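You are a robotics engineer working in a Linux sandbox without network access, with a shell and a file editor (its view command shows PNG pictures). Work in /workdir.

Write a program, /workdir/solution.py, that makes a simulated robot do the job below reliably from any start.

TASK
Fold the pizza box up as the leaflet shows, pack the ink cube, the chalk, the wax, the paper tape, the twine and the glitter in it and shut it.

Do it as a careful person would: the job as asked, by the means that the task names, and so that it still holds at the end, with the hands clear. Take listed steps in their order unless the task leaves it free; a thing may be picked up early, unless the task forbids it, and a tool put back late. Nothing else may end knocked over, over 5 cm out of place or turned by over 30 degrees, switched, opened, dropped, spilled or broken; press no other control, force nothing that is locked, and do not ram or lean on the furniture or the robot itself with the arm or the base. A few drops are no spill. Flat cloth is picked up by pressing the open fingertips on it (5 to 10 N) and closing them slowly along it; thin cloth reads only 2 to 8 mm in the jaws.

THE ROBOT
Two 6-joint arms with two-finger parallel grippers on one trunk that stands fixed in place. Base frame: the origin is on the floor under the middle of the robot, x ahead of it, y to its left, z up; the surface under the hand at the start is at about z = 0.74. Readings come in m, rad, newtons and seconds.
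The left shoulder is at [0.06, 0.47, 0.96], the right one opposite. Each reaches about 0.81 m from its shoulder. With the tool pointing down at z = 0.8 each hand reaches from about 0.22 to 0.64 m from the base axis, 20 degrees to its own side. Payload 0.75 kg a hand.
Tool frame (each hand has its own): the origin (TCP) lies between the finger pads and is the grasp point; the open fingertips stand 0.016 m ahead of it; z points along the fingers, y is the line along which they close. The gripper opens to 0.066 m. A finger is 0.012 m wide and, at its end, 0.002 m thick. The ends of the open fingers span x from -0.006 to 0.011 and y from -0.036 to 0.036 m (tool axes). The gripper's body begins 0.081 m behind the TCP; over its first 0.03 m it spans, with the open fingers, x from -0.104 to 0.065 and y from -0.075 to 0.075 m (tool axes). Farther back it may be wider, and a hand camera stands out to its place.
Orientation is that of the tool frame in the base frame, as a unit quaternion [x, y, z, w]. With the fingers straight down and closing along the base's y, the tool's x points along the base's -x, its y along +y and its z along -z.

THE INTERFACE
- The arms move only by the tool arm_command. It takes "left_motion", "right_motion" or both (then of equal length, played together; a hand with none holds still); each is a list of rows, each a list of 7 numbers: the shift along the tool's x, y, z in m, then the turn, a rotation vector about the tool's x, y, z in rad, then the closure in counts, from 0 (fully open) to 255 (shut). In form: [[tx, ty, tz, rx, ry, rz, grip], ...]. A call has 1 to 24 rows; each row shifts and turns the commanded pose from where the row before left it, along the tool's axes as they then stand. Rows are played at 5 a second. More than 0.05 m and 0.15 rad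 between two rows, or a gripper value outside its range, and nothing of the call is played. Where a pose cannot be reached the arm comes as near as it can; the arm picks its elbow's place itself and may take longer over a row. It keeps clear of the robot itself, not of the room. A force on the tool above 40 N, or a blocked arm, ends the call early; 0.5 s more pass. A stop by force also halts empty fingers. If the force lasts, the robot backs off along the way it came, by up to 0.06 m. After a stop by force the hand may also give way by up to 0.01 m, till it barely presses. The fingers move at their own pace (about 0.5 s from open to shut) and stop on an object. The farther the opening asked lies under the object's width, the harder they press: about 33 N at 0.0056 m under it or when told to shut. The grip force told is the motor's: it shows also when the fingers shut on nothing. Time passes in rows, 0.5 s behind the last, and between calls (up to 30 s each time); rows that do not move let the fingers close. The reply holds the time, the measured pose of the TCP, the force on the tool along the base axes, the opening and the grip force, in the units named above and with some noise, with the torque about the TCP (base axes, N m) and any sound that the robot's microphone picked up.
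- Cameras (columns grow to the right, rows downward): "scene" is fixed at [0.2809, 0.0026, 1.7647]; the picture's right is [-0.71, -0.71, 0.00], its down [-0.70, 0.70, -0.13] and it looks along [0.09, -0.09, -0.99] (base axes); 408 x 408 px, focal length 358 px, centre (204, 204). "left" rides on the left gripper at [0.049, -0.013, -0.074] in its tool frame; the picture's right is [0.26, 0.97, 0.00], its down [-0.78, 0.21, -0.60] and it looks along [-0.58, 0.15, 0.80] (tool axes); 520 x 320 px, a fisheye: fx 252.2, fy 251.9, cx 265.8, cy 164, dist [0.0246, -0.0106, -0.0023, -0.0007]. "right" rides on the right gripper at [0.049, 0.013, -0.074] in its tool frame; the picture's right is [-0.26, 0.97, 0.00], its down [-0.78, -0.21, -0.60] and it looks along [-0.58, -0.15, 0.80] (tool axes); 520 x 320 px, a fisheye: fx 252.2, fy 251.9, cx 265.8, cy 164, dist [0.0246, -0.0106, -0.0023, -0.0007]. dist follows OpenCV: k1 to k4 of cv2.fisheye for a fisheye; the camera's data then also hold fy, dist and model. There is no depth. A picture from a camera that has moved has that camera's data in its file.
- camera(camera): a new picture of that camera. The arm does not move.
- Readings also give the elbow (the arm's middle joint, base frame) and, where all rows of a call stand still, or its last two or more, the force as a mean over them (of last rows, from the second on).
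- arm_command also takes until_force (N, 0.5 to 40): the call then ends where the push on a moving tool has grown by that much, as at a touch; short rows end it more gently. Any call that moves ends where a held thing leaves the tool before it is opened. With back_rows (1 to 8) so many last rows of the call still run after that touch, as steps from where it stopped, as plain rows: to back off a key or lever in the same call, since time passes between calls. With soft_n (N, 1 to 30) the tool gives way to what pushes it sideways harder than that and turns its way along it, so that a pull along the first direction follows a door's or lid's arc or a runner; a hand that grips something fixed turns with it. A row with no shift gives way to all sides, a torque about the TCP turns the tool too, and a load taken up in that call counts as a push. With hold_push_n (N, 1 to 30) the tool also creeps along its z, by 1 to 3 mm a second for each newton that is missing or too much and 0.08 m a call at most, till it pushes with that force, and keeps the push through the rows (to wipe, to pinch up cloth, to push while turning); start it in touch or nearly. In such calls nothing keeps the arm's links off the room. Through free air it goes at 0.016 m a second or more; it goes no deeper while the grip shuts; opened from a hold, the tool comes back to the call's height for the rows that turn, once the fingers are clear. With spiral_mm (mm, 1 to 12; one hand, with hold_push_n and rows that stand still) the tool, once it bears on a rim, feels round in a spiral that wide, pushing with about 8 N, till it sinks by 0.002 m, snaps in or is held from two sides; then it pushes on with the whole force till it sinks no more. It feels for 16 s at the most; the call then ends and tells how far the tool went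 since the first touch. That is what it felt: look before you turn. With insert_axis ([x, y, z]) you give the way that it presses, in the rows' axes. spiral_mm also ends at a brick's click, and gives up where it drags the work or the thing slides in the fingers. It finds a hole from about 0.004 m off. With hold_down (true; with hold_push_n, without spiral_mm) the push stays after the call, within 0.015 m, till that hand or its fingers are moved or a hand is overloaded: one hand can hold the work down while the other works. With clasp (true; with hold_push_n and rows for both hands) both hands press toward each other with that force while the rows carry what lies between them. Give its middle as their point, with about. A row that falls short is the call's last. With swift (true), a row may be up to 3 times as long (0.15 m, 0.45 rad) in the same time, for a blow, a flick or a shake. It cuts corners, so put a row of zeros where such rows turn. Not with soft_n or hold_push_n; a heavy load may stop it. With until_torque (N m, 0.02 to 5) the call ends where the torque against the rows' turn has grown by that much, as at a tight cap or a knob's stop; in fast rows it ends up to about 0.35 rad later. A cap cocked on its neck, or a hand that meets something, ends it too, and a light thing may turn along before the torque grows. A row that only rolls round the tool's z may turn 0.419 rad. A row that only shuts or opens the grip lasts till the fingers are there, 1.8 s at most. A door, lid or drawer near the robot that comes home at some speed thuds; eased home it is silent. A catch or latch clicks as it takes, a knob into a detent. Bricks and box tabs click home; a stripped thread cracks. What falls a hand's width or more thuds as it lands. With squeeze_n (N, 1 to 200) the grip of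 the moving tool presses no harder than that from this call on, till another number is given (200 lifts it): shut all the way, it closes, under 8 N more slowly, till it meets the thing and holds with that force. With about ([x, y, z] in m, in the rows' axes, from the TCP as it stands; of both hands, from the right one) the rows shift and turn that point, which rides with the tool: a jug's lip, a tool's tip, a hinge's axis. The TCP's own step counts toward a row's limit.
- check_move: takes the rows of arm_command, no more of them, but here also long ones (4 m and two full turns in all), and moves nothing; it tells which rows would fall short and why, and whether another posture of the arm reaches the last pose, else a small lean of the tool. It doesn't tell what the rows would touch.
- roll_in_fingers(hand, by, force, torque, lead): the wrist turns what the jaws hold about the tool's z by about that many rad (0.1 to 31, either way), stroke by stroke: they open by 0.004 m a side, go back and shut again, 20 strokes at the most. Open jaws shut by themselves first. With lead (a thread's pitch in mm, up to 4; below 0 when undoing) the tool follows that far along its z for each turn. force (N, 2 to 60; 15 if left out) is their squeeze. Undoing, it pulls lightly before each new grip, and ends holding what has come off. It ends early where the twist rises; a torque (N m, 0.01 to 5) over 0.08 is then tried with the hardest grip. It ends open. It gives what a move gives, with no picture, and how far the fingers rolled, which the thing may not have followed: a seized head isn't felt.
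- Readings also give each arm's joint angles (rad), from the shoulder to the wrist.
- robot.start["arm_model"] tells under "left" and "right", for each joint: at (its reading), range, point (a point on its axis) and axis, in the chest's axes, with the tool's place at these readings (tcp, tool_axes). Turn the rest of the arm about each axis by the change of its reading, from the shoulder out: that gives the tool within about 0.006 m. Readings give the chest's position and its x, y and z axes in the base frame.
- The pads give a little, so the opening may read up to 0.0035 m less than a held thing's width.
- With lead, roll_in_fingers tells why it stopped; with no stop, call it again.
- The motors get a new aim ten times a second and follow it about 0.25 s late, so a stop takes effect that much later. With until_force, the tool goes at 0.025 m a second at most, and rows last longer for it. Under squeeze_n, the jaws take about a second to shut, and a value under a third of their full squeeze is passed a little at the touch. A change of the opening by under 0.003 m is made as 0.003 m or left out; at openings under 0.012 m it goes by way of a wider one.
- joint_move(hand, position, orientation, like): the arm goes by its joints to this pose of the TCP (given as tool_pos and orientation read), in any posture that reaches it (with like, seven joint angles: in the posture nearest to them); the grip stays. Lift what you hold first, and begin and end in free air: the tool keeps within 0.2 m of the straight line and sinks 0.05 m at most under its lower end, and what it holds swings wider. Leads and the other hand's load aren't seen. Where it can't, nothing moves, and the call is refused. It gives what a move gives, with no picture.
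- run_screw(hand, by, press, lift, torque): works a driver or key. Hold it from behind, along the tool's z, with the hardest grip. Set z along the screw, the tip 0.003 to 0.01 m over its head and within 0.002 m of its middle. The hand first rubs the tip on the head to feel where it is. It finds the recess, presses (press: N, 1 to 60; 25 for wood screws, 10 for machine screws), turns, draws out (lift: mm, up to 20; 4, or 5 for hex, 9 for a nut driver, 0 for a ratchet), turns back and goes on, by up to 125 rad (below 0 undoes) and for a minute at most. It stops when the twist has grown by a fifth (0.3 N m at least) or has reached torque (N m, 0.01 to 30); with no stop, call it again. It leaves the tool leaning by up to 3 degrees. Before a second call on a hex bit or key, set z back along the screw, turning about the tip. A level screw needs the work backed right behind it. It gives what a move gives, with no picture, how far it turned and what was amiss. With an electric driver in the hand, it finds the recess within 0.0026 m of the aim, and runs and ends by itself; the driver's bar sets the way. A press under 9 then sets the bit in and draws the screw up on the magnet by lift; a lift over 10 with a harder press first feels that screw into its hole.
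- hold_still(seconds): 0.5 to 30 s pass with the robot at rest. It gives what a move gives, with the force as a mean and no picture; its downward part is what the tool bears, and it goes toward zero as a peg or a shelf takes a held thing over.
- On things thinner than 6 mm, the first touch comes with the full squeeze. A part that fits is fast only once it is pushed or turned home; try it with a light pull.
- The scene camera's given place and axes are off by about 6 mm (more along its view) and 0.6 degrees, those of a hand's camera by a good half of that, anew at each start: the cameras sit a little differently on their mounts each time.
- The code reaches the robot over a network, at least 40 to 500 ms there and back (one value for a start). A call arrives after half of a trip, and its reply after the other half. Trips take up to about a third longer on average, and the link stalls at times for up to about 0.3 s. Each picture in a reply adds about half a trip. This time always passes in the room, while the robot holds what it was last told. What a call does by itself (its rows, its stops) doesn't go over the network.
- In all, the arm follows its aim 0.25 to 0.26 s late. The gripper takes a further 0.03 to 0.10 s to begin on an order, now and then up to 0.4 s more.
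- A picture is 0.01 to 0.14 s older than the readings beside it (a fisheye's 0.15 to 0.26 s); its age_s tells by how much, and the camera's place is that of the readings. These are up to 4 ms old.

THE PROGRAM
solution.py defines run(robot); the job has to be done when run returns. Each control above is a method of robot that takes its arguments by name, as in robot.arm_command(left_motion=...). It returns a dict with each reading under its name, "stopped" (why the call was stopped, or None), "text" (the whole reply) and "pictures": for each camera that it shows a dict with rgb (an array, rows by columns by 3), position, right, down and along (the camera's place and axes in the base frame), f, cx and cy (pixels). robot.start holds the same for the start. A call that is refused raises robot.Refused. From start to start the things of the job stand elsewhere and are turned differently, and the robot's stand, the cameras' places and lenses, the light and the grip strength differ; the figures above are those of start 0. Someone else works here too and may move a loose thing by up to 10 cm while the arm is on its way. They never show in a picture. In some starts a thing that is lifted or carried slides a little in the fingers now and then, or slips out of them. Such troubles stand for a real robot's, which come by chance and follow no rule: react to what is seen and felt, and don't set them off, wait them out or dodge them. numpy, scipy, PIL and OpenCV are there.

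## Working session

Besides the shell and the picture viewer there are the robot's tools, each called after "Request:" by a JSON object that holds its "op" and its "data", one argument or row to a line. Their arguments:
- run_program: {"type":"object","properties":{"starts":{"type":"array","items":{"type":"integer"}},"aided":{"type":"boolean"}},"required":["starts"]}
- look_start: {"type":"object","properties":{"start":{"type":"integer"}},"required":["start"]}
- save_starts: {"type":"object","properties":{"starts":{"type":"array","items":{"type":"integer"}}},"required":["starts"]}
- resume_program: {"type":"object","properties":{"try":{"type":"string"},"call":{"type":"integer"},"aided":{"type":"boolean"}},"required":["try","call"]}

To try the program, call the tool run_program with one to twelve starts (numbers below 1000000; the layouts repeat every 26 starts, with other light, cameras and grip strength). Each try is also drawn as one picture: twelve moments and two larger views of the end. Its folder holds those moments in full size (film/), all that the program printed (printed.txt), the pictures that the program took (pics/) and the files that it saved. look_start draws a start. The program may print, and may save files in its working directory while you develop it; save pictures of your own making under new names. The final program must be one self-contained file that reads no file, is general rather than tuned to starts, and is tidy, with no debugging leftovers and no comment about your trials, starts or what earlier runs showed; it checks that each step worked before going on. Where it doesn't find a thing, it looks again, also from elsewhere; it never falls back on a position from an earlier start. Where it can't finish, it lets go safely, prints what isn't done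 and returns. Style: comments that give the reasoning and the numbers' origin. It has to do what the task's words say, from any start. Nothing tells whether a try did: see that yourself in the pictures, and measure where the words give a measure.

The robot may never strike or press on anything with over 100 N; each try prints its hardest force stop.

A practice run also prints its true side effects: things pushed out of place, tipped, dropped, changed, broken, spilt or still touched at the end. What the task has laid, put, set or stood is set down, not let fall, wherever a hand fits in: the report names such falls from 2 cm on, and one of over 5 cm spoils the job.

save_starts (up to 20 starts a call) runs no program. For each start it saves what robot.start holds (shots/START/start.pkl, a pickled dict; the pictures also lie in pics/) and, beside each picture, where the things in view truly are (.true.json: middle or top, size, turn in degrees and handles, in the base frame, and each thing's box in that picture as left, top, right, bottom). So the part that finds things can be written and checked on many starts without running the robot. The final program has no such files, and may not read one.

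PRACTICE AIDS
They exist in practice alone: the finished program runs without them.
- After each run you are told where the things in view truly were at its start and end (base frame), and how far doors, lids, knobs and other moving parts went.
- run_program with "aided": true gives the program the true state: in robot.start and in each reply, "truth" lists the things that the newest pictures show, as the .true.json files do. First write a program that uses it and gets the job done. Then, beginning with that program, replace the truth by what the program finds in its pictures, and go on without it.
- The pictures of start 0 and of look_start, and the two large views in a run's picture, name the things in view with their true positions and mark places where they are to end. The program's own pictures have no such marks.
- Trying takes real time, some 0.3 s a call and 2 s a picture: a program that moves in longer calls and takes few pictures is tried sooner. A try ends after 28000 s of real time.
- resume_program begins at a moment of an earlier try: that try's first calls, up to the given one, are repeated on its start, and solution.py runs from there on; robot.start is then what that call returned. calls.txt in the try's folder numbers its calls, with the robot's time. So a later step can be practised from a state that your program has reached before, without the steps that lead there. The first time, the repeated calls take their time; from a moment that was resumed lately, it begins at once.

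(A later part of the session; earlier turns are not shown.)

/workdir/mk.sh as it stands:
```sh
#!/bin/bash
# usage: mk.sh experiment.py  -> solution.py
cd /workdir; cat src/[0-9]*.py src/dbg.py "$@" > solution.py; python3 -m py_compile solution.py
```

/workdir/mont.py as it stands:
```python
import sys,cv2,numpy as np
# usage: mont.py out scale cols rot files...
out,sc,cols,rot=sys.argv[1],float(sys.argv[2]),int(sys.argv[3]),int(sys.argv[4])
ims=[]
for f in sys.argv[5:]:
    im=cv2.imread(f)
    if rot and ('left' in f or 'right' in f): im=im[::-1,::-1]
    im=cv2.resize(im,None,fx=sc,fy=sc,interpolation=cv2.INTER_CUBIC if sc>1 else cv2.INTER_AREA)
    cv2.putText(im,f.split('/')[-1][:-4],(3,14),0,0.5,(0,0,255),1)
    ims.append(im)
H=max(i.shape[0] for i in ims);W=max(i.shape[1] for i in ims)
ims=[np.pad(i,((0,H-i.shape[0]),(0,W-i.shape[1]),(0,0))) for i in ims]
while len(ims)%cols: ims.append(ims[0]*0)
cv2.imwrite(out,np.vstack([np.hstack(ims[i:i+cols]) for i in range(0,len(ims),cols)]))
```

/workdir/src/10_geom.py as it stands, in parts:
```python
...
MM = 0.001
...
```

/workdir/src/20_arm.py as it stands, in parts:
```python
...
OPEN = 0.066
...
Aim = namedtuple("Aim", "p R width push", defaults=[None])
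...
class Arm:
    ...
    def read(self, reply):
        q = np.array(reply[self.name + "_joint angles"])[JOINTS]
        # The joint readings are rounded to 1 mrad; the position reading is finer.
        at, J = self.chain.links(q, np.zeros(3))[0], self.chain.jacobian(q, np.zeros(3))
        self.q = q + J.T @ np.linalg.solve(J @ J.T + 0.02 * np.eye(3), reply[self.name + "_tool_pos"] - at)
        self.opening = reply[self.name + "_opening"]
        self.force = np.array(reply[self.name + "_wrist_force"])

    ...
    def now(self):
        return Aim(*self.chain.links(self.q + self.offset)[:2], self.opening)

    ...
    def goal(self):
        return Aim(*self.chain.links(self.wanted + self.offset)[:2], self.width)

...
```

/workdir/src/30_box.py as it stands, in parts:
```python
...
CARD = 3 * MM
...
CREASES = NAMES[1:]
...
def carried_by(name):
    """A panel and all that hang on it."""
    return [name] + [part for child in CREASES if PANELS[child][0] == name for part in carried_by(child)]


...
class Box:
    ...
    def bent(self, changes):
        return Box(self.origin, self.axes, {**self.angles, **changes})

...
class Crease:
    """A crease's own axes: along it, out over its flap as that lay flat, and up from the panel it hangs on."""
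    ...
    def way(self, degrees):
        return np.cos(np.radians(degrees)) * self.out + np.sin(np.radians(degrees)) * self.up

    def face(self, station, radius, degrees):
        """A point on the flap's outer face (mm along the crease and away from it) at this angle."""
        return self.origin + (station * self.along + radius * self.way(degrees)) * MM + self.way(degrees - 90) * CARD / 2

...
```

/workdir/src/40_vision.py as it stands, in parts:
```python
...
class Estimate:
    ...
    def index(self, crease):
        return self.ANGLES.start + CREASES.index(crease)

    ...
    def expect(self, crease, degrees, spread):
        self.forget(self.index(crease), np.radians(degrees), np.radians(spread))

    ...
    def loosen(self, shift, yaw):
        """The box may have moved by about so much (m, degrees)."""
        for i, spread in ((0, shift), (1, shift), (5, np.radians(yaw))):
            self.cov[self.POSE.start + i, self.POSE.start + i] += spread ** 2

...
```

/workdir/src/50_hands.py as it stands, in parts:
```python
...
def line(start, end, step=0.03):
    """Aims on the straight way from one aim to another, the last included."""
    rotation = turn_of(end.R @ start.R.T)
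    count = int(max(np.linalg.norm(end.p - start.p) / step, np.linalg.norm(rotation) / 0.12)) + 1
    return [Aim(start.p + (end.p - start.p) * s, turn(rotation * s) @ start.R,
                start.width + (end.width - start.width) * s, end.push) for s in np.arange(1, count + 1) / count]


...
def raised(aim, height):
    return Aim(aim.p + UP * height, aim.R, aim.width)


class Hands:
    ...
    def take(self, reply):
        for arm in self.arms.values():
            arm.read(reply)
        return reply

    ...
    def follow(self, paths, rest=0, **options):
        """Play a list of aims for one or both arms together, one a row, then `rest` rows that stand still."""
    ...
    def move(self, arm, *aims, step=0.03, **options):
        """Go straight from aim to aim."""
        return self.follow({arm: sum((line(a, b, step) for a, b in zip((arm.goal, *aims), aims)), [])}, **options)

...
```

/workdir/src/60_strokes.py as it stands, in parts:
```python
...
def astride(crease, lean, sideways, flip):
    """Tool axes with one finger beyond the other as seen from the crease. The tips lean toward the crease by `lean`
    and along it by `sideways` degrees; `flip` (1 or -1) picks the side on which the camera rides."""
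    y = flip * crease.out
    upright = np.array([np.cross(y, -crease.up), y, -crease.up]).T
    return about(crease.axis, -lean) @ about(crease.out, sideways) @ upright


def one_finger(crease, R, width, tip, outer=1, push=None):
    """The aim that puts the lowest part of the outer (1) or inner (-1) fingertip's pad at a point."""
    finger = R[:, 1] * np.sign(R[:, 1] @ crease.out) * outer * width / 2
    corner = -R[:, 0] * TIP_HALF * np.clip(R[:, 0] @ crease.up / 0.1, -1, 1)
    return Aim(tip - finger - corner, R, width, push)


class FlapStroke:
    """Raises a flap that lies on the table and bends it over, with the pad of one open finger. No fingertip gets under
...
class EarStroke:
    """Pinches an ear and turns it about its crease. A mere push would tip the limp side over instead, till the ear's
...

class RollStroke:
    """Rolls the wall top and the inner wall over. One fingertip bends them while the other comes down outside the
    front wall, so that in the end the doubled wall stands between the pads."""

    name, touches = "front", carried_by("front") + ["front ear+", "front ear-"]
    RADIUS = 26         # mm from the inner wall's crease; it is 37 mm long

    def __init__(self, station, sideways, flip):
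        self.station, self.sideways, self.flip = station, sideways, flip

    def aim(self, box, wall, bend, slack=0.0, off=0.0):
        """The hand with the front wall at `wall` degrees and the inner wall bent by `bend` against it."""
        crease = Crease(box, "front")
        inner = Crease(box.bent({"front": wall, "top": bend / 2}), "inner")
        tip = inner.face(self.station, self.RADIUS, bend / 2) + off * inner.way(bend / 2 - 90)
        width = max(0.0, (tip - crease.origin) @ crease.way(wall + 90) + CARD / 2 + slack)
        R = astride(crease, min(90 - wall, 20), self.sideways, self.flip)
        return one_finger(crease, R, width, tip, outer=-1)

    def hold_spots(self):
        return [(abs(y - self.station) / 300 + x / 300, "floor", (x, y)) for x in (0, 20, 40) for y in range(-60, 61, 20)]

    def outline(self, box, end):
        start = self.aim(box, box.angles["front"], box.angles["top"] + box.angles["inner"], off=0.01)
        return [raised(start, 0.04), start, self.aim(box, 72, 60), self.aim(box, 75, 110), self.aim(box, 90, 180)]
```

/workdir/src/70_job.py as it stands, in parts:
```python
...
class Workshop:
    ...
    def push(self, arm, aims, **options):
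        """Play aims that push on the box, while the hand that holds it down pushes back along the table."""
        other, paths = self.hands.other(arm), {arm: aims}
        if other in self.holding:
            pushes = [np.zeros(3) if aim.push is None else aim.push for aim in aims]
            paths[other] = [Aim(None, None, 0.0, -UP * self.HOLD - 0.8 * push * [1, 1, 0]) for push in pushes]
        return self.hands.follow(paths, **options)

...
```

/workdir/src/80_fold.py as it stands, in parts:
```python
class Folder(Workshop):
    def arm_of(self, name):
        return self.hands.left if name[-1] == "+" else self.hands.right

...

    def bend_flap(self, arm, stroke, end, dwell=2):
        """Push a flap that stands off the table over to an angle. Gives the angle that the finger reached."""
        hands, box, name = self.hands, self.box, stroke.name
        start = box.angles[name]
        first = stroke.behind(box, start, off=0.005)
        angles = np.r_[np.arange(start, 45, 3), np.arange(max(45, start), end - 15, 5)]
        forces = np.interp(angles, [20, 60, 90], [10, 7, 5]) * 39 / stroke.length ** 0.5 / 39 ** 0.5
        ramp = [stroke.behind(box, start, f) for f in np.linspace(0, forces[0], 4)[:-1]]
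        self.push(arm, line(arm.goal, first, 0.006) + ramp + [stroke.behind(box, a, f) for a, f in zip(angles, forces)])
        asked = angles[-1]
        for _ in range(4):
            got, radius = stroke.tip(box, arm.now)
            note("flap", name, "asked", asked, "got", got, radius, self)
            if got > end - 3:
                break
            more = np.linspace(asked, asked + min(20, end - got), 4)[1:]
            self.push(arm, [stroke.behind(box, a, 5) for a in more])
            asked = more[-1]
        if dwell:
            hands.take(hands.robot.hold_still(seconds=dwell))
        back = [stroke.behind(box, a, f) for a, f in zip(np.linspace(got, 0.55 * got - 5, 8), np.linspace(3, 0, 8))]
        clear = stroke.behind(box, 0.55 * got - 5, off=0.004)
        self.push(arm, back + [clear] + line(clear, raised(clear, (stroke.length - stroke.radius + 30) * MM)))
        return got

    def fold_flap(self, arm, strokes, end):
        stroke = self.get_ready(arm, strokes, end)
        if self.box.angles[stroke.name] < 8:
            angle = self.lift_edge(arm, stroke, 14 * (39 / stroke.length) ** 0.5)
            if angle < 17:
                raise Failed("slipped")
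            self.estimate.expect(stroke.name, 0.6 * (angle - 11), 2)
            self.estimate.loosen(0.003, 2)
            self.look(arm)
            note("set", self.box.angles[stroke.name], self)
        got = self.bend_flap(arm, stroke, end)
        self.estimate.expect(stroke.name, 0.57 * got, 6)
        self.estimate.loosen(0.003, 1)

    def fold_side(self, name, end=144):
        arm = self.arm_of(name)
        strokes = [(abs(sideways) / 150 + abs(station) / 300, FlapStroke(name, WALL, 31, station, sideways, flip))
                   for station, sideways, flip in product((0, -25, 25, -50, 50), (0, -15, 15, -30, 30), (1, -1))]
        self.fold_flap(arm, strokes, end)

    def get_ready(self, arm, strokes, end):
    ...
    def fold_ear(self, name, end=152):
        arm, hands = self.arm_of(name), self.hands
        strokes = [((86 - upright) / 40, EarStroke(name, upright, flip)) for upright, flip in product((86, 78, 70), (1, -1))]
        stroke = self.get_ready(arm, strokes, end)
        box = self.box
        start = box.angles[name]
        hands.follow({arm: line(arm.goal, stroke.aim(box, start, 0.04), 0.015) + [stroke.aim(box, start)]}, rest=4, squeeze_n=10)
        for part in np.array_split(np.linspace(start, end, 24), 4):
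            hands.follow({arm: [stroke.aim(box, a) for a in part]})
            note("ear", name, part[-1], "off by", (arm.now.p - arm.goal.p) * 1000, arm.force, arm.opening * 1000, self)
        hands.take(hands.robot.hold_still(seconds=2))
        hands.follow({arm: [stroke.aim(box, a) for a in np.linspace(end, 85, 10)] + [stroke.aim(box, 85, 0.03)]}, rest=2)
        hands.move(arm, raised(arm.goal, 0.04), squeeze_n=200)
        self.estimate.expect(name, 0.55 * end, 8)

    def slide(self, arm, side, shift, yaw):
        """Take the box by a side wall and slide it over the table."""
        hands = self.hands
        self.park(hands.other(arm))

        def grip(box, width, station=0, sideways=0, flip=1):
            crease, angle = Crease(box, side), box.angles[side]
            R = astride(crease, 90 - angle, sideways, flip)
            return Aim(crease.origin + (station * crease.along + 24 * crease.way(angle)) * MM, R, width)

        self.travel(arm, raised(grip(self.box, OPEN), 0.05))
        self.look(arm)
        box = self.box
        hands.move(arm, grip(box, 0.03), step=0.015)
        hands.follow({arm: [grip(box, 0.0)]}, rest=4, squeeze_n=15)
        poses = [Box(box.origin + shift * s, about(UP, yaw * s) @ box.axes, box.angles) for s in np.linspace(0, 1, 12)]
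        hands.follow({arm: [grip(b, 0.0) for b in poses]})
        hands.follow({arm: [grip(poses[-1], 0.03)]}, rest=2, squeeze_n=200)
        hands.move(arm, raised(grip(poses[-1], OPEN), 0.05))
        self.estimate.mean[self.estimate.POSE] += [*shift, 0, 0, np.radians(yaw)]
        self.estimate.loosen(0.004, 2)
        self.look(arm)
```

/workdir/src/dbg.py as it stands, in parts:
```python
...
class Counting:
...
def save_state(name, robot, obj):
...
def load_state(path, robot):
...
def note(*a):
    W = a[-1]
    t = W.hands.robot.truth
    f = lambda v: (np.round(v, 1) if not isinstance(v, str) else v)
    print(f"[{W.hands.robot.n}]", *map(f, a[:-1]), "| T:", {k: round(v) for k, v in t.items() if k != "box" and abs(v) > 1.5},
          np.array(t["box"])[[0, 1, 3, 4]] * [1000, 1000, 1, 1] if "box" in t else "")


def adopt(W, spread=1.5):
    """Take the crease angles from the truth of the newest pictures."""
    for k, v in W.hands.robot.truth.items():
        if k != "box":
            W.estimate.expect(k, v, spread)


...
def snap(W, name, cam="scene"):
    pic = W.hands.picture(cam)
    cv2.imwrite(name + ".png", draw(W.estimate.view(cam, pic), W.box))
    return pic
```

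Request:
{"op": "resume_program", "data": {
  "try": "033_start0",
  "call": 78,
  "aided": true
}}

```text
start 0: the program ran to its end; ended at 367 s after 65 calls; force stops 0; side effects: none; picture: runs/037_start0/film.png
truly, at the start (base frame, m): pizza box middle [0.36, -0.014, 0.741], turned -94.0 degrees; ink cube middle [0.562, 0.249, 0.757], turned 103.0 degrees; pizza box inside top [0.361, -0.014, 0.743], turned -94.0 degrees; chalk middle [0.491, 0.226, 0.757], turned 108.0 degrees; wax middle [0.42, 0.203, 0.757], turned 113.0 degrees; paper tape middle [0.436, -0.245, 0.757], turned 116.0 degrees; twine middle [0.372, -0.283, 0.757], turned 121.0 degrees; glitter middle [0.307, -0.321, 0.757], turned 126.0 degrees; pizza box right side middle [0.353, -0.12, 0.741], turned to 0.0 degrees (shut 90.0, open 0.0); pizza box right back ear middle [0.441, -0.125, 0.741], turned to 0.0 degrees (shut 90.0, open 0.0); second narrow board middle [0.372, -0.283, 0.744], turned 121.0 degrees; pizza box right front ear middle [0.263, -0.114, 0.741], turned to 0.0 degrees (shut 90.0, open 0.0); pizza box right lid wing middle [0.528, -0.121, 0.741], turned to 0.0 degrees (shut 90.0, open 0.0); pizza box back wall middle [0.448, -0.02, 0.741], turned to -0.0 degrees (shut 90.0, open 0.0); pizza box left side middle [0.366, 0.092, 0.741], turned to 0.0 degrees (shut 90.0, open 0.0); pizza box left front ear middle [0.277, 0.097, 0.741], turned to 0.0 degrees (shut 90.0, open 0.0)
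truly, at the end (base frame, m): pizza box middle [0.395, -0.012, 0.742], turned -95.0 degrees; ink cube middle [0.562, 0.249, 0.757], turned 103.0 degrees; pizza box inside top [0.397, -0.012, 0.743], turned -95.0 degrees; chalk middle [0.491, 0.226, 0.757], turned 108.0 degrees; wax middle [0.42, 0.203, 0.757], turned 113.0 degrees; paper tape middle [0.436, -0.245, 0.757], turned 116.0 degrees; twine middle [0.372, -0.283, 0.757], turned 121.0 degrees; glitter middle [0.307, -0.321, 0.757], turned 126.0 degrees; second narrow board middle [0.372, -0.283, 0.744], turned 121.0 degrees; first narrow board middle [0.491, 0.226, 0.744], turned 108.0 degrees; pizza box right side middle [0.387, -0.105, 0.76], turned to 69.6 degrees (shut 90.0, open 0.0); pizza box right front ear middle [0.322, -0.076, 0.768], turned to 85.3 degrees (shut 90.0, open 0.0)
truly, parts that move: pizza box right side turns from 90 (shut) to 0 (open) degrees: 0 at the start, 0 to 79.7 on the way, 69.6 at the end; pizza box right back ear turns from 90 (shut) to 0 (open) degrees: 0 at the start, -1.1 to 151.2 on the way, 85.2 at the end; pizza box right front ear turns from 90 (shut) to 0 (open) degrees: 0 at the start, -0.9 to 151.2 on the way, 85.3 at the end; pizza box right lid wing turns from 90 (shut) to 0 (open) degrees: 0 at the start, 0 to 0 on the way, -0 at the end; pizza box back wall turns from 90 (shut) to 0 (open) degrees: -0 at the start, -0 to 0.2 on the way, -0 at the end; pizza box left side turns from 90 (shut) to 0 (open) degrees: 0 at the start, 0 to 81.6 on the way, 77.3 at the end; pizza box left front ear turns from 90 (shut) to 0 (open) degrees: 0 at the start, -7.1 to 152.6 on the way, 86.2 at the end; pizza box front wall turns from 90 (shut) to 0 (open) degrees: 0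 at the start, 0 to 0 on the way, 0 at the end
 1.9 -0.3 -1. ] [ 8.8  8.6 -7. ] 2.4 | T: {'back ear-': 150, 'side-': 70, 'side+': 82, 'front ear-': 85, 'back ear+': -7, 'front ear+': -7} [369. -15.  -4.   0.]
[101] rest | T: {'back ear-': 85, 'side+': 82, 'side-': 70, 'back ear+': -7, 'front ear+': -7} [369. -15.  -4.   0.]
plan front ear+ 0.44 {'name': 'front ear+', 'upright': 78, 'flip': 1, 'side': 'side+', 'sign': 1, 'touches': ['front ear+', 'side+']} (0, -20)
[112] ear front ear+ 26.8 off by [-0.9  1.1 -1.4] [-3.9  7.8  0.6] 2.2 | T: {'front ear+': 27, 'side-': 70, 'back ear-': 85, 'front ear-': 85} [368. -11.  -5.   0.]
[113] ear front ear+ 68.5 off by [-1.4  1.2 -1.1] [-6.   8.4  0.8] 2.2 | T: {'front ear+': 68, 'side-': 70, 'back ear-': 85, 'front ear-': 85, 'side+': 77} [368. -11.  -5.   0.]
[114] ear front ear+ 110.3 off by [-0.9  0.8 -1.3] [-6.2  9.9  0.7] 2.2 | T: {'front ear+': 111, 'side-': 70, 'side+': 78, 'back ear-': 85, 'front ear-': 85} [368. -11.  -5.   0.]
[115] ear front ear+ 152.0 off by [-0.6  1.  -1.3] [  9.2 -10.9  -7.7] 2.2 | T: {'front ear+': 153, 'side+': 78, 'side-': 70, 'back ear-': 85, 'front ear-': 85} [368. -11.  -5.   0.]
[119] rest | T: {'front ear+': 86, 'side-': 70, 'back ear-': 85, 'front ear-': 85, 'side+': 77} [368. -11.  -5.   0.]
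plan back ear+ 0.4 {'name': 'back ear+', 'upright': 78, 'flip': -1, 'side': 'side+', 'sign': 1, 'touches': ['back ear+', 'side+']} (0, -20)
[123] ear back ear+ 27.1 off by [-2.2  1.9 -5.8] [-13.9  12.1  -2.1] 2.2 | T: {'back ear+': 26, 'side-': 70, 'back ear-': 85, 'front ear-': 85, 'side+': 77} [368. -11.  -5.   0.]
[124] ear back ear+ 68.7 off by [-0.6  2.7 -6.1] [ 16.  -15.4  -9.3] 2.2 | T: {'back ear+': 68, 'side-': 70, 'back ear-': 85, 'front ear-': 85, 'side+': 77} [368. -11.  -5.   0.]
[125] ear back ear+ 110.4 off by [ 1.4  2.7 -5.5] [ 16.4 -15.7 -10.1] 2.4 | T: {'back ear+': 110, 'side-': 70, 'side+': 76, 'back ear-': 85, 'front ear-': 85, 'front ear+': 86} [368. -11.  -5.   0.]
[126] ear back ear+ 152.0 off by [ 2.4  3.8 -4.9] [ 15.4 -15.5 -12.4] 3.0 | T: {'back ear+': 153, 'side+': 72, 'side-': 70, 'back ear-': 85, 'front ear-': 85, 'front ear+': 86} [368. -11.  -5.   0.]
[130] rest | T: {'side-': 70, 'back ear+': 87, 'back ear-': 85, 'front ear-': 85, 'side+': 74, 'front ear+': 86} [367. -10.  -5.   0.]
[140] slid [394.6 -17.4 741.9] -4.6 | T: {'side+': 77, 'back ear+': 87, 'front ear+': 86, 'back ear-': 85} [395. -12.  -5.   0.]
[143] end | T: {'side-': 70, 'front ear-': 85} [395. -12.  -5.   0.]
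checkpoint ears call 143
```

```bash
cd /workdir; python3 - <<'E'
s=open('src/60_strokes.py').read()
a=s.index('class RollStroke:')
new='''class RollStroke:
    """Rolls the wall top and the inner wall over. One fingertip bends them while the other comes down outside the
    front wall, so that in the end the doubled wall stands between the pads."""

    name, touches = "front", carried_by("front") + ["front ear+", "front ear-"]
    RADIUS = 26         # mm from the inner wall's crease; it is 37 mm long

    def __init__(self, station, sideways, flip):
        self.station, self.sideways, self.flip = station, sideways, flip

    def aim(self, box, wall, bend, force=None, off=0.0):
        """The hand with the front wall at `wall` degrees and the inner wall bent by `bend` against it."""
        crease = Crease(box, "front")
        top = np.interp(bend, [0, 130], [0, 90])
        inner = Crease(box.bent({"front": wall, "top": top}), "inner")
        outward = inner.way(bend - top - 90)
        # The finger's back slopes by 22 degrees; till the inner wall leans more, its edge rides on that slope.
        lean = np.interp(bend, [30, 90], [20, 0])
        off += 0.011 * max(0.0, np.sin(np.radians(112 - lean - wall - bend))) + np.interp(bend, [60, 120], [0.002, 0])
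        tip = inner.face(self.station, self.RADIUS - abs(self.sideways) / 15, bend - top) + off * outward
        width = (crease.origin - tip) @ crease.out + CARD / 2 + np.interp(bend, [100, 140], [0.008, 0])
        width = np.clip(width * np.interp(bend, [30, 70], [0, 1]), 0, OPEN)
        R = astride(crease, lean, self.sideways, self.flip)
        return one_finger(crease, R, width, tip, outer=-1, push=None if force is None else -force * outward)

    def hold_spots(self):
        return [(abs(y - self.station) / 300 + x / 300, "floor", (x, y)) for x in (0, 20, 40) for y in range(-60, 61, 20)]

    def outline(self, box, end):
        start = self.aim(box, box.angles["front"], 0, off=0.008)
        return [raised(start, 0.04), start] + [self.aim(box, 90, bend) for bend in (0, 60, 110, 170)]
'''
open('src/60_strokes.py','w').write(s[:a]+new)
s=open('src/80_fold.py').read()
b=s.index('    def slide(')
new='''    def fold_front(self, arm):
        strokes = [(abs(sideways) / 150 + abs(station) / 300, FlapStroke("front", 83, 60, station, sideways, flip))
                   for station, sideways, flip in product((0, -15, 15), (0, -15, 15, -30, 30), (1, -1))]
        self.fold_flap(arm, strokes, 92)

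    def roll_front(self, arm):
        hands = self.hands
        strokes = [(abs(sideways) / 150 + abs(station) / 300, RollStroke(station, sideways, flip))
                   for station, sideways, flip in product((0, -25, 25, -50, 50), (0, -15, 15, -30, 30), (1, -1))]
        stroke = self.get_ready(arm, strokes, 90)
        box = self.box
        start = box.angles["front"]
        hands.move(arm, stroke.aim(box, start, 0, off=0.008), step=0.015)
        self.push(arm, [stroke.aim(box, a, 0, 1) for a in np.arange(start - 5, 90, 5)])
        note("up", arm.force, self)
        for part in np.array_split(np.arange(0, 171, 5), 9):
            self.push(arm, [stroke.aim(box, 90, b, 5) for b in part])
            note("roll", part[-1], "off by", (arm.now.p - arm.goal.p) * 1000, arm.force, arm.opening * 1000, self)
        shut = stroke.aim(box, 90, 180)._replace(width=0.0)
        self.push(arm, [shut], rest=4)
        note("shut", arm.opening * 1000, arm.force, self)
        hands.follow({arm: [shut._replace(width=0.04)]}, rest=2)
        note("open", self)
        hands.move(arm, raised(arm.goal, 0.05))

'''
s=s[:b]+new+s[b:]
s=s.replace('''        hands.follow({arm: [stroke.aim(box, a) for a in np.linspace(end, 85, 10)] + [stroke.aim(box, 85, 0.03)]}, rest=2)
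''','''        last = EarStroke(name, 88, stroke.flip).aim(box, 90)
        back = [stroke.aim(box, a) for a in np.linspace(end, 95, 9)]
        hands.follow({arm: back + line(back[-1], last, 0.003) + [last, last._replace(width=0.03)]}, rest=2)
''')
open('src/80_fold.py','w').write(s)
E
cat > ex/f5.py <<'E'
def run(robot):
    robot = Counting(robot)
    W = load_state("/workdir/runs/037_start0/ears.pkl", robot); H = W.hands; E = W.estimate
    for k, v in {"side-": 70, "side+": 77, "front ear+": 86, "front ear-": 85, "back ear+": 87, "back ear-": 85}.items(): E.expect(k, v, 0.5)
    E.loosen(0.004, 1)
    W.fold_front(H.left)
    snap(W, "front", "left"); note("rest", W.box.origin * 1000, W.box.yaw, W); adopt(W)
    save_state("front", robot, W)
    W.roll_front(H.left)
    snap(W, "rolled", "left"); note("rest", W); adopt(W)
    save_state("rolled", robot, W)
E
./mk.sh ex/f5.py
```

```text
(no output)
```

Request:
{"op": "resume_program", "data": {
  "try": "037_start0",
  "call": 143,
  "aided": true
}}

```text
start 0: the program crashed; ended at 462 s after 35 calls; force stops 1, the hardest at 44 N; side effects: kit box is still touched; kit box inner is still touched; picture: runs/038_start0/film.png
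truly, at the start (base frame, m): pizza box middle [0.36, -0.014, 0.741], turned -94.0 degrees; ink cube middle [0.562, 0.249, 0.757], turned 103.0 degrees; pizza box inside top [0.361, -0.014, 0.743], turned -94.0 degrees; chalk middle [0.491, 0.226, 0.757], turned 108.0 degrees; wax middle [0.42, 0.203, 0.757], turned 113.0 degrees; paper tape middle [0.436, -0.245, 0.757], turned 116.0 degrees; twine middle [0.372, -0.283, 0.757], turned 121.0 degrees; glitter middle [0.307, -0.321, 0.757], turned 126.0 degrees; pizza box right side middle [0.353, -0.12, 0.741], turned to 0.0 degrees (shut 90.0, open 0.0); pizza box right back ear middle [0.441, -0.125, 0.741], turned to 0.0 degrees (shut 90.0, open 0.0); second narrow board middle [0.372, -0.283, 0.744], turned 121.0 degrees; pizza box right front ear middle [0.263, -0.114, 0.741], turned to 0.0 degrees (shut 90.0, open 0.0); pizza box right lid wing middle [0.528, -0.121, 0.741], turned to 0.0 degrees (shut 90.0, open 0.0); pizza box back wall middle [0.448, -0.02, 0.741], turned to -0.0 degrees (shut 90.0, open 0.0); pizza box left side middle [0.366, 0.092, 0.741], turned to 0.0 degrees (shut 90.0, open 0.0); pizza box left front ear middle [0.277, 0.097, 0.741], turned to 0.0 degrees (shut 90.0, open 0.0)
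truly, at the end (base frame, m): pizza box middle [0.393, -0.017, 0.741], turned -94.0 degrees; ink cube middle [0.562, 0.249, 0.757], turned 103.0 degrees; pizza box inside top [0.395, -0.017, 0.743], turned -94.0 degrees; chalk middle [0.491, 0.226, 0.757], turned 108.0 degrees; wax middle [0.42, 0.203, 0.757], turned 113.0 degrees; paper tape middle [0.436, -0.245, 0.757], turned 116.0 degrees; glitter middle [0.307, -0.321, 0.757], turned 126.0 degrees; pizza box left front ear middle [0.354, 0.066, 0.764], turned to 148.1 degrees (shut 90.0, open 0.0); pizza box inner wall middle [0.357, -0.014, 0.784], turned to 23.8 degrees (shut 90.0, open 0.0); pizza box wall top middle [0.335, -0.012, 0.781], turned to 51.2 degrees (shut 90.0, open 0.0); pizza box right back ear middle [0.455, -0.092, 0.766], turned to 85.1 degrees (shut 90.0, open 0.0); pizza box front wall middle [0.328, -0.012, 0.761], turned to 102.1 degrees (shut 90.0, open 0.0); pizza box right side middle [0.386, -0.109, 0.76], turned to 73.0 degrees (shut 90.0, open 0.0); pizza box left side middle [0.4, 0.076, 0.76], turned to 73.0 degrees (shut 90.0, open 0.0); pizza box back wall middle [0.481, -0.023, 0.742], turned to 0.3 degrees (shut 90.0, open 0.0); pizza box left back ear middle [0.465, 0.049, 0.766], turned to 86.7 degrees (shut 90.0, open 0.0)
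truly, parts that move: pizza box right side turns from 90 (shut) to 0 (open) degrees: 0 at the start, 0 to 79.7 on the way, 73 at the end; pizza box right back ear turns from 90 (shut) to 0 (open) degrees: 0 at the start, -1.1 to 151.2 on the way, 85.1 at the end; pizza box right front ear turns from 90 (shut) to 0 (open) degrees: 0 at the start, -0.9 to 151.2 on the way, 132.7 at the end; pizza box right lid wing turns from 90 (shut) to 0 (open) degrees: 0 at the start, 0 to 0 on the way, -0 at the end; pizza box back wall turns from 90 (shut) to 0 (open) degrees: -0 at the start, -0 to 0.4 on the way, 0.3 at the end; pizza box left side turns from 90 (shut) to 0 (open) degrees: 0 at the start, 0 to 81.6 on the way, 73 at the end; pizza box left front ear turns from 90 (shut) to 0 (open) degrees: 0 at the start, -7.1 to 152.6 on the way, 148.1 at the end; pizza box front wall turns from 90 (shut) to 0 (open) degrees: 0 at the start, 0 to 103.5 on the way, 102.1 at the end
-4.   0.]
[171] roll 15 off by [5.6 1.5 1.3] [-6.9 10.   3.4] 0.0 | T: {'inner': 6, 'front ear+': 107, 'top': 12, 'back ear-': 85, 'side-': 70, 'front': 94, 'front ear-': 100} [393. -16.  -4.   0.]
[172] roll 35 off by [ 5.9  1.4 -0.1] [-5.5  8.6  5.2] 4.0 | T: {'inner': 11, 'front ear+': 128, 'top': 19, 'back ear-': 85, 'side-': 69, 'front': 98, 'front ear-': 116} [393. -16.  -4.   0.]
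[173] roll 55 off by [ 5.3  1.7 -0.7] [-5.8  8.8  6.3] 20.8 | T: {'inner': 12, 'front ear+': 139, 'top': 28, 'back ear-': 85, 'side-': 68, 'front': 102, 'front ear-': 133} [393. -16.  -4.   0.]
[174] roll 75 off by [ 5.9  2.2 -2.3] [-4.9  8.1  8.2] 38.6 | T: {'front ear+': 137, 'inner': 12, 'top': 48, 'front': 102, 'back ear-': 85, 'side-': 67, 'side+': 69} [393. -16.  -4.   0.]
[175] roll 95 off by [5.4 1.7 4.8] [-2.2  5.9 18.7] 41.2 | T: {'front ear+': 142, 'inner': 16, 'top': 50, 'front': 104, 'back ear-': 85, 'side-': 70, 'side+': 70} [393. -16.  -4.   0.]
[176] roll 115 off by [ 6.2  1.6 14.6] [ 0.3  4.1 28. ] 38.2 | T: {'front ear+': 145, 'inner': 18, 'top': 51, 'front': 103, 'back ear-': 85, 'side-': 72, 'side+': 72} [393. -16.  -4.   0.]
[177] roll 135 off by [11.4  1.2 22.3] [-1.5 10.7 34.3] 28.8 | T: {'front ear+': 147, 'inner': 24, 'top': 50, 'back ear-': 85, 'front': 103, 'side-': 73, 'side+': 73} [393. -16.  -4.   0.]
   !! call 178 arm_command stopped: stopped in row 4 (right hand): the force on the tool passed its limit at 44 N (the readings are from after the stop); the commanded pose is now the measured one
Traceback (most recent call last):
  File "solution.py", line 1352, in run
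    W.roll_front(H.left)
    ~~~~~~~~~~~~^^^^^^^^
  File "solution.py", line 1198, in roll_front
    self.push(arm, [stroke.aim(box, 90, b, 5) for b in part])
    ~~~~~~~~~^^^^^^^^^^^^^^^^^^^^^^^^^^^^^^^^^^^^^^^^^^^^^^^^
  File "solution.py", line 1041, in push
    return self.hands.follow(paths, **options)
           ~~~~~~~~~~~~~~~~~^^^^^^^^^^^^^^^^^^
  File "solution.py", line 796, in follow
    raise Failed(f"the move was stopped: {reply['stopped'] or 'out of reach'}")
devsol.Failed: the move was stopped: stopped in row 4 (right hand): the force on the tool passed its limit at 44 N (the readings are from after the stop); the commanded pose is now the measured one
```

```bash
cd /workdir; head -32 runs/038_start0/printed.txt | cut -c1-260; python3 mont.py v/a.png 0.7 2 0 runs/038_start0/front.png $(ls runs/038_start0/pics/*left.png | tail -1)
```

```text
plan front 0.75 {'name': 'front', 'length': 83, 'radius': 60.0, 'station': 0, 'sideways': 0, 'flip': -1, 'touches': ['front', 'top', 'inner']} (np.int64(16), np.int64(-15))
[151] edge 0.5 84.0 [-9.5 -1.6 -3.5] [22.4 16.1 21.8] | T: {'back ear-': 85, 'side-': 70, 'front ear+': 86, 'front ear-': 85} [393. -13.  -5.   0.]
[152] lift front 6.0 3.7 -0.0 [-11.7   3.4  -7.7] [21.8 14.3 23.2] | T: {'front': 4, 'back ear-': 85, 'side-': 70, 'front ear-': 85, 'front ear+': 86} [393. -14.  -5.   0.]
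[153] lift front 10.0 8.0 -0.0 [-11.6   2.9  -7.1] [19.7 12.7 24.8] | T: {'inner': 4, 'top': 5, 'front': 4, 'back ear-': 85, 'side-': 70, 'front ear-': 85, 'front ear+': 86} [393. -15.  -4.   0.]
[154] lift front 14.0 11.1 -0.0 [-11.6   3.7  -6.3] [18.8 12.1 25.8] | T: {'inner': 6, 'top': 6, 'front': 6, 'back ear-': 85, 'side-': 70, 'front ear-': 85, 'front ear+': 86} [393. -15.  -4.   0.]
[155] lift front 18.0 15.4 -0.0 [-8.8 -0.2 -5.5] [18.5 10.1 26.4] | T: {'inner': 8, 'top': 10, 'front': 8, 'back ear-': 85, 'side-': 70, 'front ear-': 85, 'front ear+': 86} [393. -16.  -4.   0.]
[156] lift front 22.0 19.5 -0.0 [-9.5  0.8 -5.7] [19.2 10.2 26.7] | T: {'inner': 10, 'top': 11, 'front': 10, 'back ear-': 85, 'side-': 70, 'front ear-': 85, 'front ear+': 86} [393. -16.  -4.   0.]
[157] lift front 26.0 23.2 -0.0 [-8.8  0.2 -4.7] [17.5  8.7 25.9] | T: {'inner': 11, 'top': 13, 'front': 13, 'back ear-': 85, 'side-': 70, 'front ear-': 85, 'front ear+': 86} [393. -16.  -4.   0.]
[160] set 2.1 | T: {'back ear-': 85, 'side-': 70, 'front ear-': 85, 'front ear+': 86} [393. -16.  -4.   0.]
[162] flap front asked 75.0 got 77.6 62.4 | T: {'inner': 6, 'top': 12, 'front': 71, 'back ear-': 85, 'side-': 70, 'front ear-': 85, 'front ear+': 86} [393. -16.  -4.   0.]
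[163] flap front asked 89.4 got 97.3 62.6 | T: {'inner': 5, 'top': 11, 'front': 92, 'back ear-': 85, 'side-': 70, 'front ear-': 95, 'front ear+': 98} [393. -16.  -4.   0.]
[166] rest [389.9 -18.2 741.9] -4.6 | T: {'back ear-': 85, 'side-': 70, 'top': 6, 'front ear-': 85, 'front': 50, 'back ear+': 87} [393. -16.  -4.   0.]
checkpoint front call 166
plan front 0.66 {'station': 50, 'sideways': 0, 'flip': -1} (np.int64(16), np.int64(-15))
[170] up [-5.5 10.5  1.2] | T: {'inner': 2, 'top': 8, 'front ear+': 87, 'back ear-': 85, 'side-': 70, 'front': 81, 'front ear-': 86} [393. -16.  -4.   0.]
[171] roll 15 off by [5.6 1.5 1.3] [-6.9 10.   3.4] 0.0 | T: {'inner': 6, 'front ear+': 107, 'top': 12, 'back ear-': 85, 'side-': 70, 'front': 94, 'front ear-': 100} [393. -16.  -4.   0.]
[172] roll 35 off by [ 5.9  1.4 -0.1] [-5.5  8.6  5.2] 4.0 | T: {'inner': 11, 'front ear+': 128, 'top': 19, 'back ear-': 85, 'side-': 69, 'front': 98, 'front ear-': 116} [393. -16.  -4.   0.]
[173] roll 55 off by [ 5.3  1.7 -0.7] [-5.8  8.8  6.3] 20.8 | T: {'inner': 12, 'front ear+': 139, 'top': 28, 'back ear-': 85, 'side-': 68, 'front': 102, 'front ear-': 133} [393. -16.  -4.   0.]
[174] roll 75 off by [ 5.9  2.2 -2.3] [-4.9  8.1  8.2] 38.6 | T: {'front ear+': 137, 'inner': 12, 'top': 48, 'front': 102, 'back ear-': 85, 'side-': 67, 'side+': 69} [393. -16.  -4.   0.]
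[175] roll 95 off by [5.4 1.7 4.8] [-2.2  5.9 18.7] 41.2 | T: {'front ear+': 142, 'inner': 16, 'top': 50, 'front': 104, 'back ear-': 85, 'side-': 70, 'side+': 70} [393. -16.  -4.   0.]
[176] roll 115 off by [ 6.2  1.6 14.6] [ 0.3  4.1 28. ] 38.2 | T: {'front ear+': 145, 'inner': 18, 'top': 51, 'front': 103, 'back ear-': 85, 'side-': 72, 'side+': 72} [393. -16.  -4.   0.]
[177] roll 135 off by [11.4  1.2 22.3] [-1.5 10.7 34.3] 28.8 | T: {'front ear+': 147, 'inner': 24, 'top': 50, 'back ear-': 85, 'front': 103, 'side-': 73, 'side+': 73} [393. -16.  -4.   0.]
   !! call 178 arm_command stopped: stopped in row 4 (right hand): the force on the tool passed its limit at 44 N (the readings are from after the stop); the commanded pose is now the measured one
Traceback (most recent call last):
  File "solution.py", line 1352, in run
    W.roll_front(H.left)
    ~~~~~~~~~~~~^^^^^^^^
  File "solution.py", line 1198, in roll_front
```

View /workdir/v/a.png

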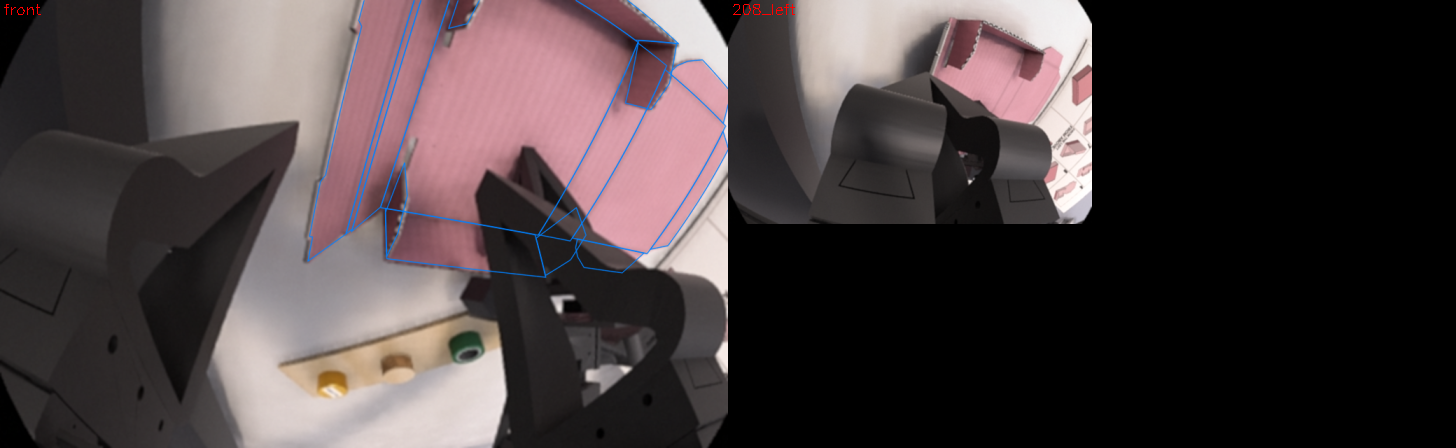

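```bash
cd /workdir; python3 - <<'E'
s=open('src/60_strokes.py').read()
a=s.index('class RollStroke:')
new='''class FrontStroke(FlapStroke):
    """Raises the front wall, then pinches the inner wall and breaks the two creases of the wall top. While these are
    fresh, a push on the inner wall would tip the whole wall into the box."""

    def __init__(self, station, sideways, flip):
        super().__init__("front", 83, 60, station, sideways, flip)

    def pinch(self, box, wall, bend, width=0.0):
        inner = Crease(box.bent({"front": wall, "top": bend / 2}), "inner")
        tip = inner.origin + (self.station * inner.along + (16 + abs(self.sideways) / 10) * inner.way(bend / 2)) * MM
        return Aim(tip, astride(Crease(box, "front"), 90 - wall - bend, self.sideways, self.flip), width)

    def outline(self, box, end):
        return super().outline(box, end) + [self.pinch(box, 5, 105), self.pinch(box, 65, 45, 0.04)]


class RollStroke:
    """Rolls the wall top and the inner wall over. One fingertip bends them while the other comes down outside the
    front wall, so that in the end the doubled wall stands between the pads."""

    name, touches = "front", carried_by("front") + ["front ear+", "front ear-"]

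    def __init__(self, station, sideways, flip):
        self.station, self.sideways, self.flip = station, sideways, flip

    def aim(self, box, wall, bend, force=None, off=0.0):
        """The hand with the front wall at `wall` degrees and the inner wall bent by `bend` against it."""
        crease = Crease(box, "front")
        top = min(90, bend * 0.6)
        inner = Crease(box.bent({"front": wall, "top": top}), "inner")
        outward = inner.way(bend - top - 90)
        # Leaning, the outer finger reaches lower than the inner one.
        R = astride(crease, np.interp(bend, [100, 140], [25, 0]), self.sideways, self.flip)
        radius = np.interp(bend, [100, 140], [22, 27]) - abs(self.sideways) / 15
        tip = inner.face(self.station, radius, bend - top) + (off + np.interp(bend, [60, 120], [0.002, 0])) * outward
        width = (crease.origin - tip) @ crease.out + CARD / 2 + np.interp(bend, [80, 100], [0.012, 0])
        width = np.clip(width * np.interp(bend, [55, 80], [0, 1]) / abs(R[:, 1] @ crease.out), 0, OPEN)
        return one_finger(crease, R, width, tip, outer=-1, push=None if force is None else -force * outward)

    def hold_spots(self):
        return [(abs(y - self.station) / 300 + x / 300, "floor", (x, y)) for x in (0, 20, 40) for y in range(-60, 61, 20)]

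    def outline(self, box, end):
        start = self.aim(box, box.angles["front"], box.angles["top"] + box.angles["inner"], off=0.01)
        return [raised(start, 0.04), start] + [self.aim(box, 90, bend) for bend in (85, 120, 170)]
'''
open('src/60_strokes.py','w').write(s[:a]+new)
s=open('src/80_fold.py').read()
s=s.replace('''        if dwell:
            hands.take(hands.robot.hold_still(seconds=dwell))
''','''        return got

    def ease_off(self, arm, stroke, got):
        hands, box = self.hands, self.box
        hands.take(hands.robot.hold_still(seconds=2))
''').replace('''        self.push(arm, back + [clear] + line(clear, raised(clear, (stroke.length - stroke.radius + 30) * MM)))
        return got
''','''        self.push(arm, back + [clear] + line(clear, raised(clear, (stroke.length - stroke.radius + 30) * MM)))
        self.estimate.expect(stroke.name, 0.57 * got, 6)
        self.estimate.loosen(0.003, 1)
''').replace("def bend_flap(self, arm, stroke, end, dwell=2)","def bend_flap(self, arm, stroke, end)")
s=s.replace('''        got = self.bend_flap(arm, stroke, end)
        self.estimate.expect(stroke.name, 0.57 * got, 6)
        self.estimate.loosen(0.003, 1)
''','''        return stroke, self.bend_flap(arm, stroke, end)
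''').replace("        self.fold_flap(arm, strokes, end)\n","        self.ease_off(arm, *self.fold_flap(arm, strokes, end))\n").replace("name, end=144","name, end=155")
a=s.index('    def fold_front('); b=s.index('    def slide(')
new='''    def fold_front(self, arm):
        hands = self.hands
        strokes = [(abs(sideways) / 150 + abs(station) / 300, FrontStroke(station, sideways, flip))
                   for station, sideways, flip in product((0, -15, 15), (0, -15, 15, -30, 30), (1, -1))]
        stroke, _ = self.fold_flap(arm, strokes, 85)
        box = self.box
        self.push(arm, line(arm.goal, stroke.pinch(box, 78, 10), 0.004), rest=3)
        note("pinched", self)
        for part in np.array_split(np.linspace((78, 10), (5, 105), 20), 4):
            self.push(arm, [stroke.pinch(box, *a) for a in part])
            note("crimp", part[-1], "off by", (arm.now.p - arm.goal.p) * 1000, arm.force, arm.opening * 1000, self)
        hands.take(hands.robot.hold_still(seconds=2))
        self.push(arm, [stroke.pinch(box, *a) for a in np.linspace((5, 105), (65, 45), 14)])
        note("back", self)
        hands.follow({arm: [stroke.pinch(box, 60, 45, 0.04)]}, rest=2)
        hands.move(arm, raised(arm.goal, 0.04))

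    def roll_front(self, arm):
        hands = self.hands
        strokes = [(abs(sideways) / 150 + abs(station) / 300, RollStroke(station, sideways, flip))
                   for station, sideways, flip in product((0, -25, 25, -50, 50), (0, -15, 15, -30, 30), (1, -1))]
        stroke = self.get_ready(arm, strokes, 90)
        box = self.box
        start = box.angles["front"], box.angles["top"] + box.angles["inner"]
        hands.move(arm, stroke.aim(box, *start, off=0.01), step=0.015)
        path = np.r_[np.linspace(start, (88, 85), 12), np.linspace((90, 90), (90, 170), 16)]
        for part in np.array_split(path, 9):
            self.push(arm, [stroke.aim(box, *a, 3) for a in part])
            note("roll", part[-1], "off by", (arm.now.p - arm.goal.p) * 1000, arm.force, arm.opening * 1000, self)
        shut = stroke.aim(box, 90, 180)._replace(width=0.0)
        self.push(arm, [shut], rest=4)
        note("shut", arm.opening * 1000, arm.force, self)
        hands.follow({arm: [shut._replace(width=0.04)]}, rest=2)
        note("open", self)
        hands.move(arm, raised(arm.goal, 0.05))

'''
s=s[:a]+new+s[b:]
open('src/80_fold.py','w').write(s)
s=open('src/dbg.py').read()
s=s.replace('''    print(f"[{W.hands.robot.n}]", *map(f, a[:-1]), "| T:", {k: round(v) for k, v in t.items() if k != "box" and abs(v) > 1.5},''',
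'''    short = lambda k: k.replace("front ear", "fe").replace("back ear", "be")
    print(f"[{W.hands.robot.n}]", *map(f, a[:-1]), "| T:", " ".join(f"{short(k)}={round(t[k])}" for k in CREASES if k in t and abs(t[k]) > 1.5),''')
open('src/dbg.py','w').write(s)
E
cat > ex/f6.py <<'E'
def run(robot):
    robot = Counting(robot)
    W = load_state("/workdir/runs/026_start0/cal.pkl", robot); H = W.hands
    for m in "+-":
        W.fold_side("side" + m)
        arm = W.arm_of(m)
        snap(W, "side" + m, arm.name); note("rest", W); adopt(W)
    for m in "-+":
        for e in ("front ear", "back ear"):
            W.fold_ear(e + m)
            snap(W, e[0] + "ear" + m, W.arm_of(m).name); note("rest", W); adopt(W)
    W.slide(H.left, "side+", np.array([0.03, 0, 0]), 0)
    for k, v in robot.known.items():
        if k != "box": W.estimate.expect(k, v, 0.5)
    note("slid", W.box.origin * 1000, W.box.yaw, W)
    save_state("ears", robot, W)
    W.fold_front(H.left)
    snap(W, "front", "left"); note("rest", W.box.origin * 1000, W.box.yaw, W); adopt(W)
    save_state("front", robot, W)
    W.roll_front(H.left)
    snap(W, "rolled", "left"); note("rest", W); adopt(W)
    save_state("rolled", robot, W)
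E
sed -i 's/^            note("ear", name, part.*$//; s/^            note("lift".*$//' src/80_fold.py
./mk.sh ex/f6.py
```

```text
(no output)
```

Request:
{"op": "resume_program", "data": {
  "try": "026_start0",
  "call": 25,
  "aided": true
}}

```text
start 0: the program crashed; ended at 190 s after 51 calls; force stops 1, the hardest at 40 N; side effects: kit box is still touched; kit box right side is still touched; picture: runs/039_start0/film.png
truly, at the start (base frame, m): pizza box middle [0.36, -0.014, 0.741], turned -94.0 degrees; ink cube middle [0.562, 0.249, 0.757], turned 103.0 degrees; pizza box inside top [0.361, -0.014, 0.743], turned -94.0 degrees; chalk middle [0.491, 0.226, 0.757], turned 108.0 degrees; wax middle [0.42, 0.203, 0.757], turned 113.0 degrees; paper tape middle [0.436, -0.245, 0.757], turned 116.0 degrees; twine middle [0.372, -0.283, 0.757], turned 121.0 degrees; glitter middle [0.307, -0.321, 0.757], turned 126.0 degrees; pizza box right side middle [0.353, -0.12, 0.741], turned to 0.0 degrees (shut 90.0, open 0.0); pizza box right back ear middle [0.441, -0.125, 0.741], turned to 0.0 degrees (shut 90.0, open 0.0); second narrow board middle [0.372, -0.283, 0.744], turned 121.0 degrees; pizza box right front ear middle [0.263, -0.114, 0.741], turned to 0.0 degrees (shut 90.0, open 0.0); pizza box right lid wing middle [0.528, -0.121, 0.741], turned to 0.0 degrees (shut 90.0, open 0.0); pizza box back wall middle [0.448, -0.02, 0.741], turned to -0.0 degrees (shut 90.0, open 0.0); pizza box left side middle [0.366, 0.092, 0.741], turned to 0.0 degrees (shut 90.0, open 0.0); pizza box left front ear middle [0.277, 0.097, 0.741], turned to 0.0 degrees (shut 90.0, open 0.0)
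truly, at the end (base frame, m): pizza box middle [0.37, -0.014, 0.741], turned -94.0 degrees; ink cube middle [0.562, 0.249, 0.757], turned 103.0 degrees; pizza box inside top [0.371, -0.015, 0.743], turned -94.0 degrees; chalk middle [0.491, 0.226, 0.757], turned 108.0 degrees; wax middle [0.42, 0.203, 0.757], turned 113.0 degrees; paper tape middle [0.436, -0.245, 0.757], turned 116.0 degrees; twine middle [0.372, -0.283, 0.757], turned 121.0 degrees; glitter middle [0.307, -0.321, 0.757], turned 126.0 degrees; pizza box right side middle [0.365, -0.085, 0.753], turned to 144.8 degrees (shut 90.0, open 0.0); pizza box left side middle [0.376, 0.072, 0.761], turned to 89.3 degrees (shut 90.0, open 0.0); pizza box back wall middle [0.458, -0.021, 0.741], turned to 0.1 degrees (shut 90.0, open 0.0); pizza box right front ear middle [0.277, -0.084, 0.761], turned to -25.1 degrees (shut 90.0, open 0.0); pizza box front wall middle [0.281, -0.008, 0.742], turned to 0.0 degrees (shut 90.0, open 0.0); pizza box right back ear middle [0.45, -0.097, 0.76], turned to -25.1 degrees (shut 90.0, open 0.0); pizza box left back ear middle [0.46, 0.08, 0.761], turned to -37.7 degrees (shut 90.0, open 0.0); pizza box wall top middle [0.258, -0.006, 0.742], turned to -0.0 degrees (shut 90.0, open 0.0)
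truly, parts that move: pizza box right side turns from 90 (shut) to 0 (open) degrees: 0 at the start, 0 to 144.8 on the way, 144.8 at the end; pizza box right back ear turns from 90 (shut) to 0 (open) degrees: 0 at the start, -25.1 to 0.2 on the way, -25.1 at the end; pizza box right front ear turns from 90 (shut) to 0 (open) degrees: 0 at the start, -25.1 to 0 on the way, -25.1 at the end; pizza box right lid wing turns from 90 (shut) to 0 (open) degrees: 0 at the start, 0 to 0 on the way, 0 at the end; pizza box back wall turns from 90 (shut) to 0 (open) degrees: -0 at the start, -0 to 0.2 on the way, 0.1 at the end; pizza box left side turns from 90 (shut) to 0 (open) degrees: 0 at the start, 0 to 159.3 on the way, 89.3 at the end; pizza box left front ear turns from 90 (shut) to 0 (open) degrees: 0 at the start, -74.3 to 0 on the way, -37.7 at the end; pizza box front wall turns from 90 (shut) to 0 (open) degrees: -0 at the start, -0 to -0 on the way, 0 at the end
| T: side+=134 [365. -20.  -8.   0.]
[46] flap side+ asked 154.4 got 145.2 34.1 | T: side+=143 fe+=-16 be+=-16 [365. -20.  -8.   0.]
[47] flap side+ asked 164.2 got 152.5 34.1 | T: side+=151 fe+=-41 be+=-41 [365. -20.  -8.   0.]
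[50] rest | T: side+=89 fe+=-38 be+=-38 [365. -20.  -8.   0.]
plan side- 1.29 {'name': 'side-', 'length': 39.0, 'radius': 31.0, 'station': 0, 'sideways': 0, 'flip': 1, 'touches': ['side-', 'front ear-', 'back ear-']} (np.float64(0.0), np.float64(13.5))
[60] edge 1.3 36.1 [ -7.4 -21.3  -3.9] [ 3.9  7.2 26.3] | T: side+=89 be+=-38 [366. -19.  -7.   0.]
[71] set 10.9 | T: side+=89 be+=-38 side-=12 [368. -17.  -5.   0.]
[73] flap side- asked 135.0 got 138.3 35.5 | T: side+=89 be+=-38 side-=135 [369. -15.  -4.   0.]
[74] flap side- asked 151.7 got 146.0 35.8 | T: side+=89 be+=-38 side-=143 fe-=-17 be-=-17 [369. -15.  -4.   0.]
[75] flap side- asked 160.7 got 147.1 35.9 | T: side+=89 be+=-38 side-=144 fe-=-22 be-=-22 [369. -15.  -4.   0.]
   !! call 76 arm_command stopped: stopped in row 3 (right hand): the force on the tool passed its limit at 40 N (the readings are from after the stop) (hand on the other arm); the commanded pose is now the measured one
Traceback (most recent call last):
  File "solution.py", line 1376, in run
    W.fold_side("side" + m)
    ~~~~~~~~~~~^^^^^^^^^^^^
  File "solution.py", line 1168, in fold_side
    self.ease_off(arm, *self.fold_flap(arm, strokes, end))
                        ~~~~~~~~~~~~~~^^^^^^^^^^^^^^^^^^^
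  File "solution.py", line 1162, in fold_flap
    return stroke, self.bend_flap(arm, stroke, end)
                   ~~~~~~~~~~~~~~^^^^^^^^^^^^^^^^^^
  File "solution.py", line 1139, in bend_flap
    self.push(arm, [stroke.behind(box, a, 5) for a in more])
    ~~~~~~~~~^^^^^^^^^^^^^^^^^^^^^^^^^^^^^^^^^^^^^^^^^^^^^^^
  File "solution.py", line 1055, in push
    return self.hands.follow(paths, **options)
           ~~~~~~~~~~~~~~~~~^^^^^^^^^^^^^^^^^^
  File "solution.py", line 796, in follow
    raise Failed(f"the move was stopped: {reply['stopped'] or 'out of reach'}")
devsol.Failed: the move was stopped: stopped in row 3 (right hand): the force on the tool passed its limit at 40 N (the readings are from after the stop) (hand on the other arm); the commanded pose is now the measured one
```

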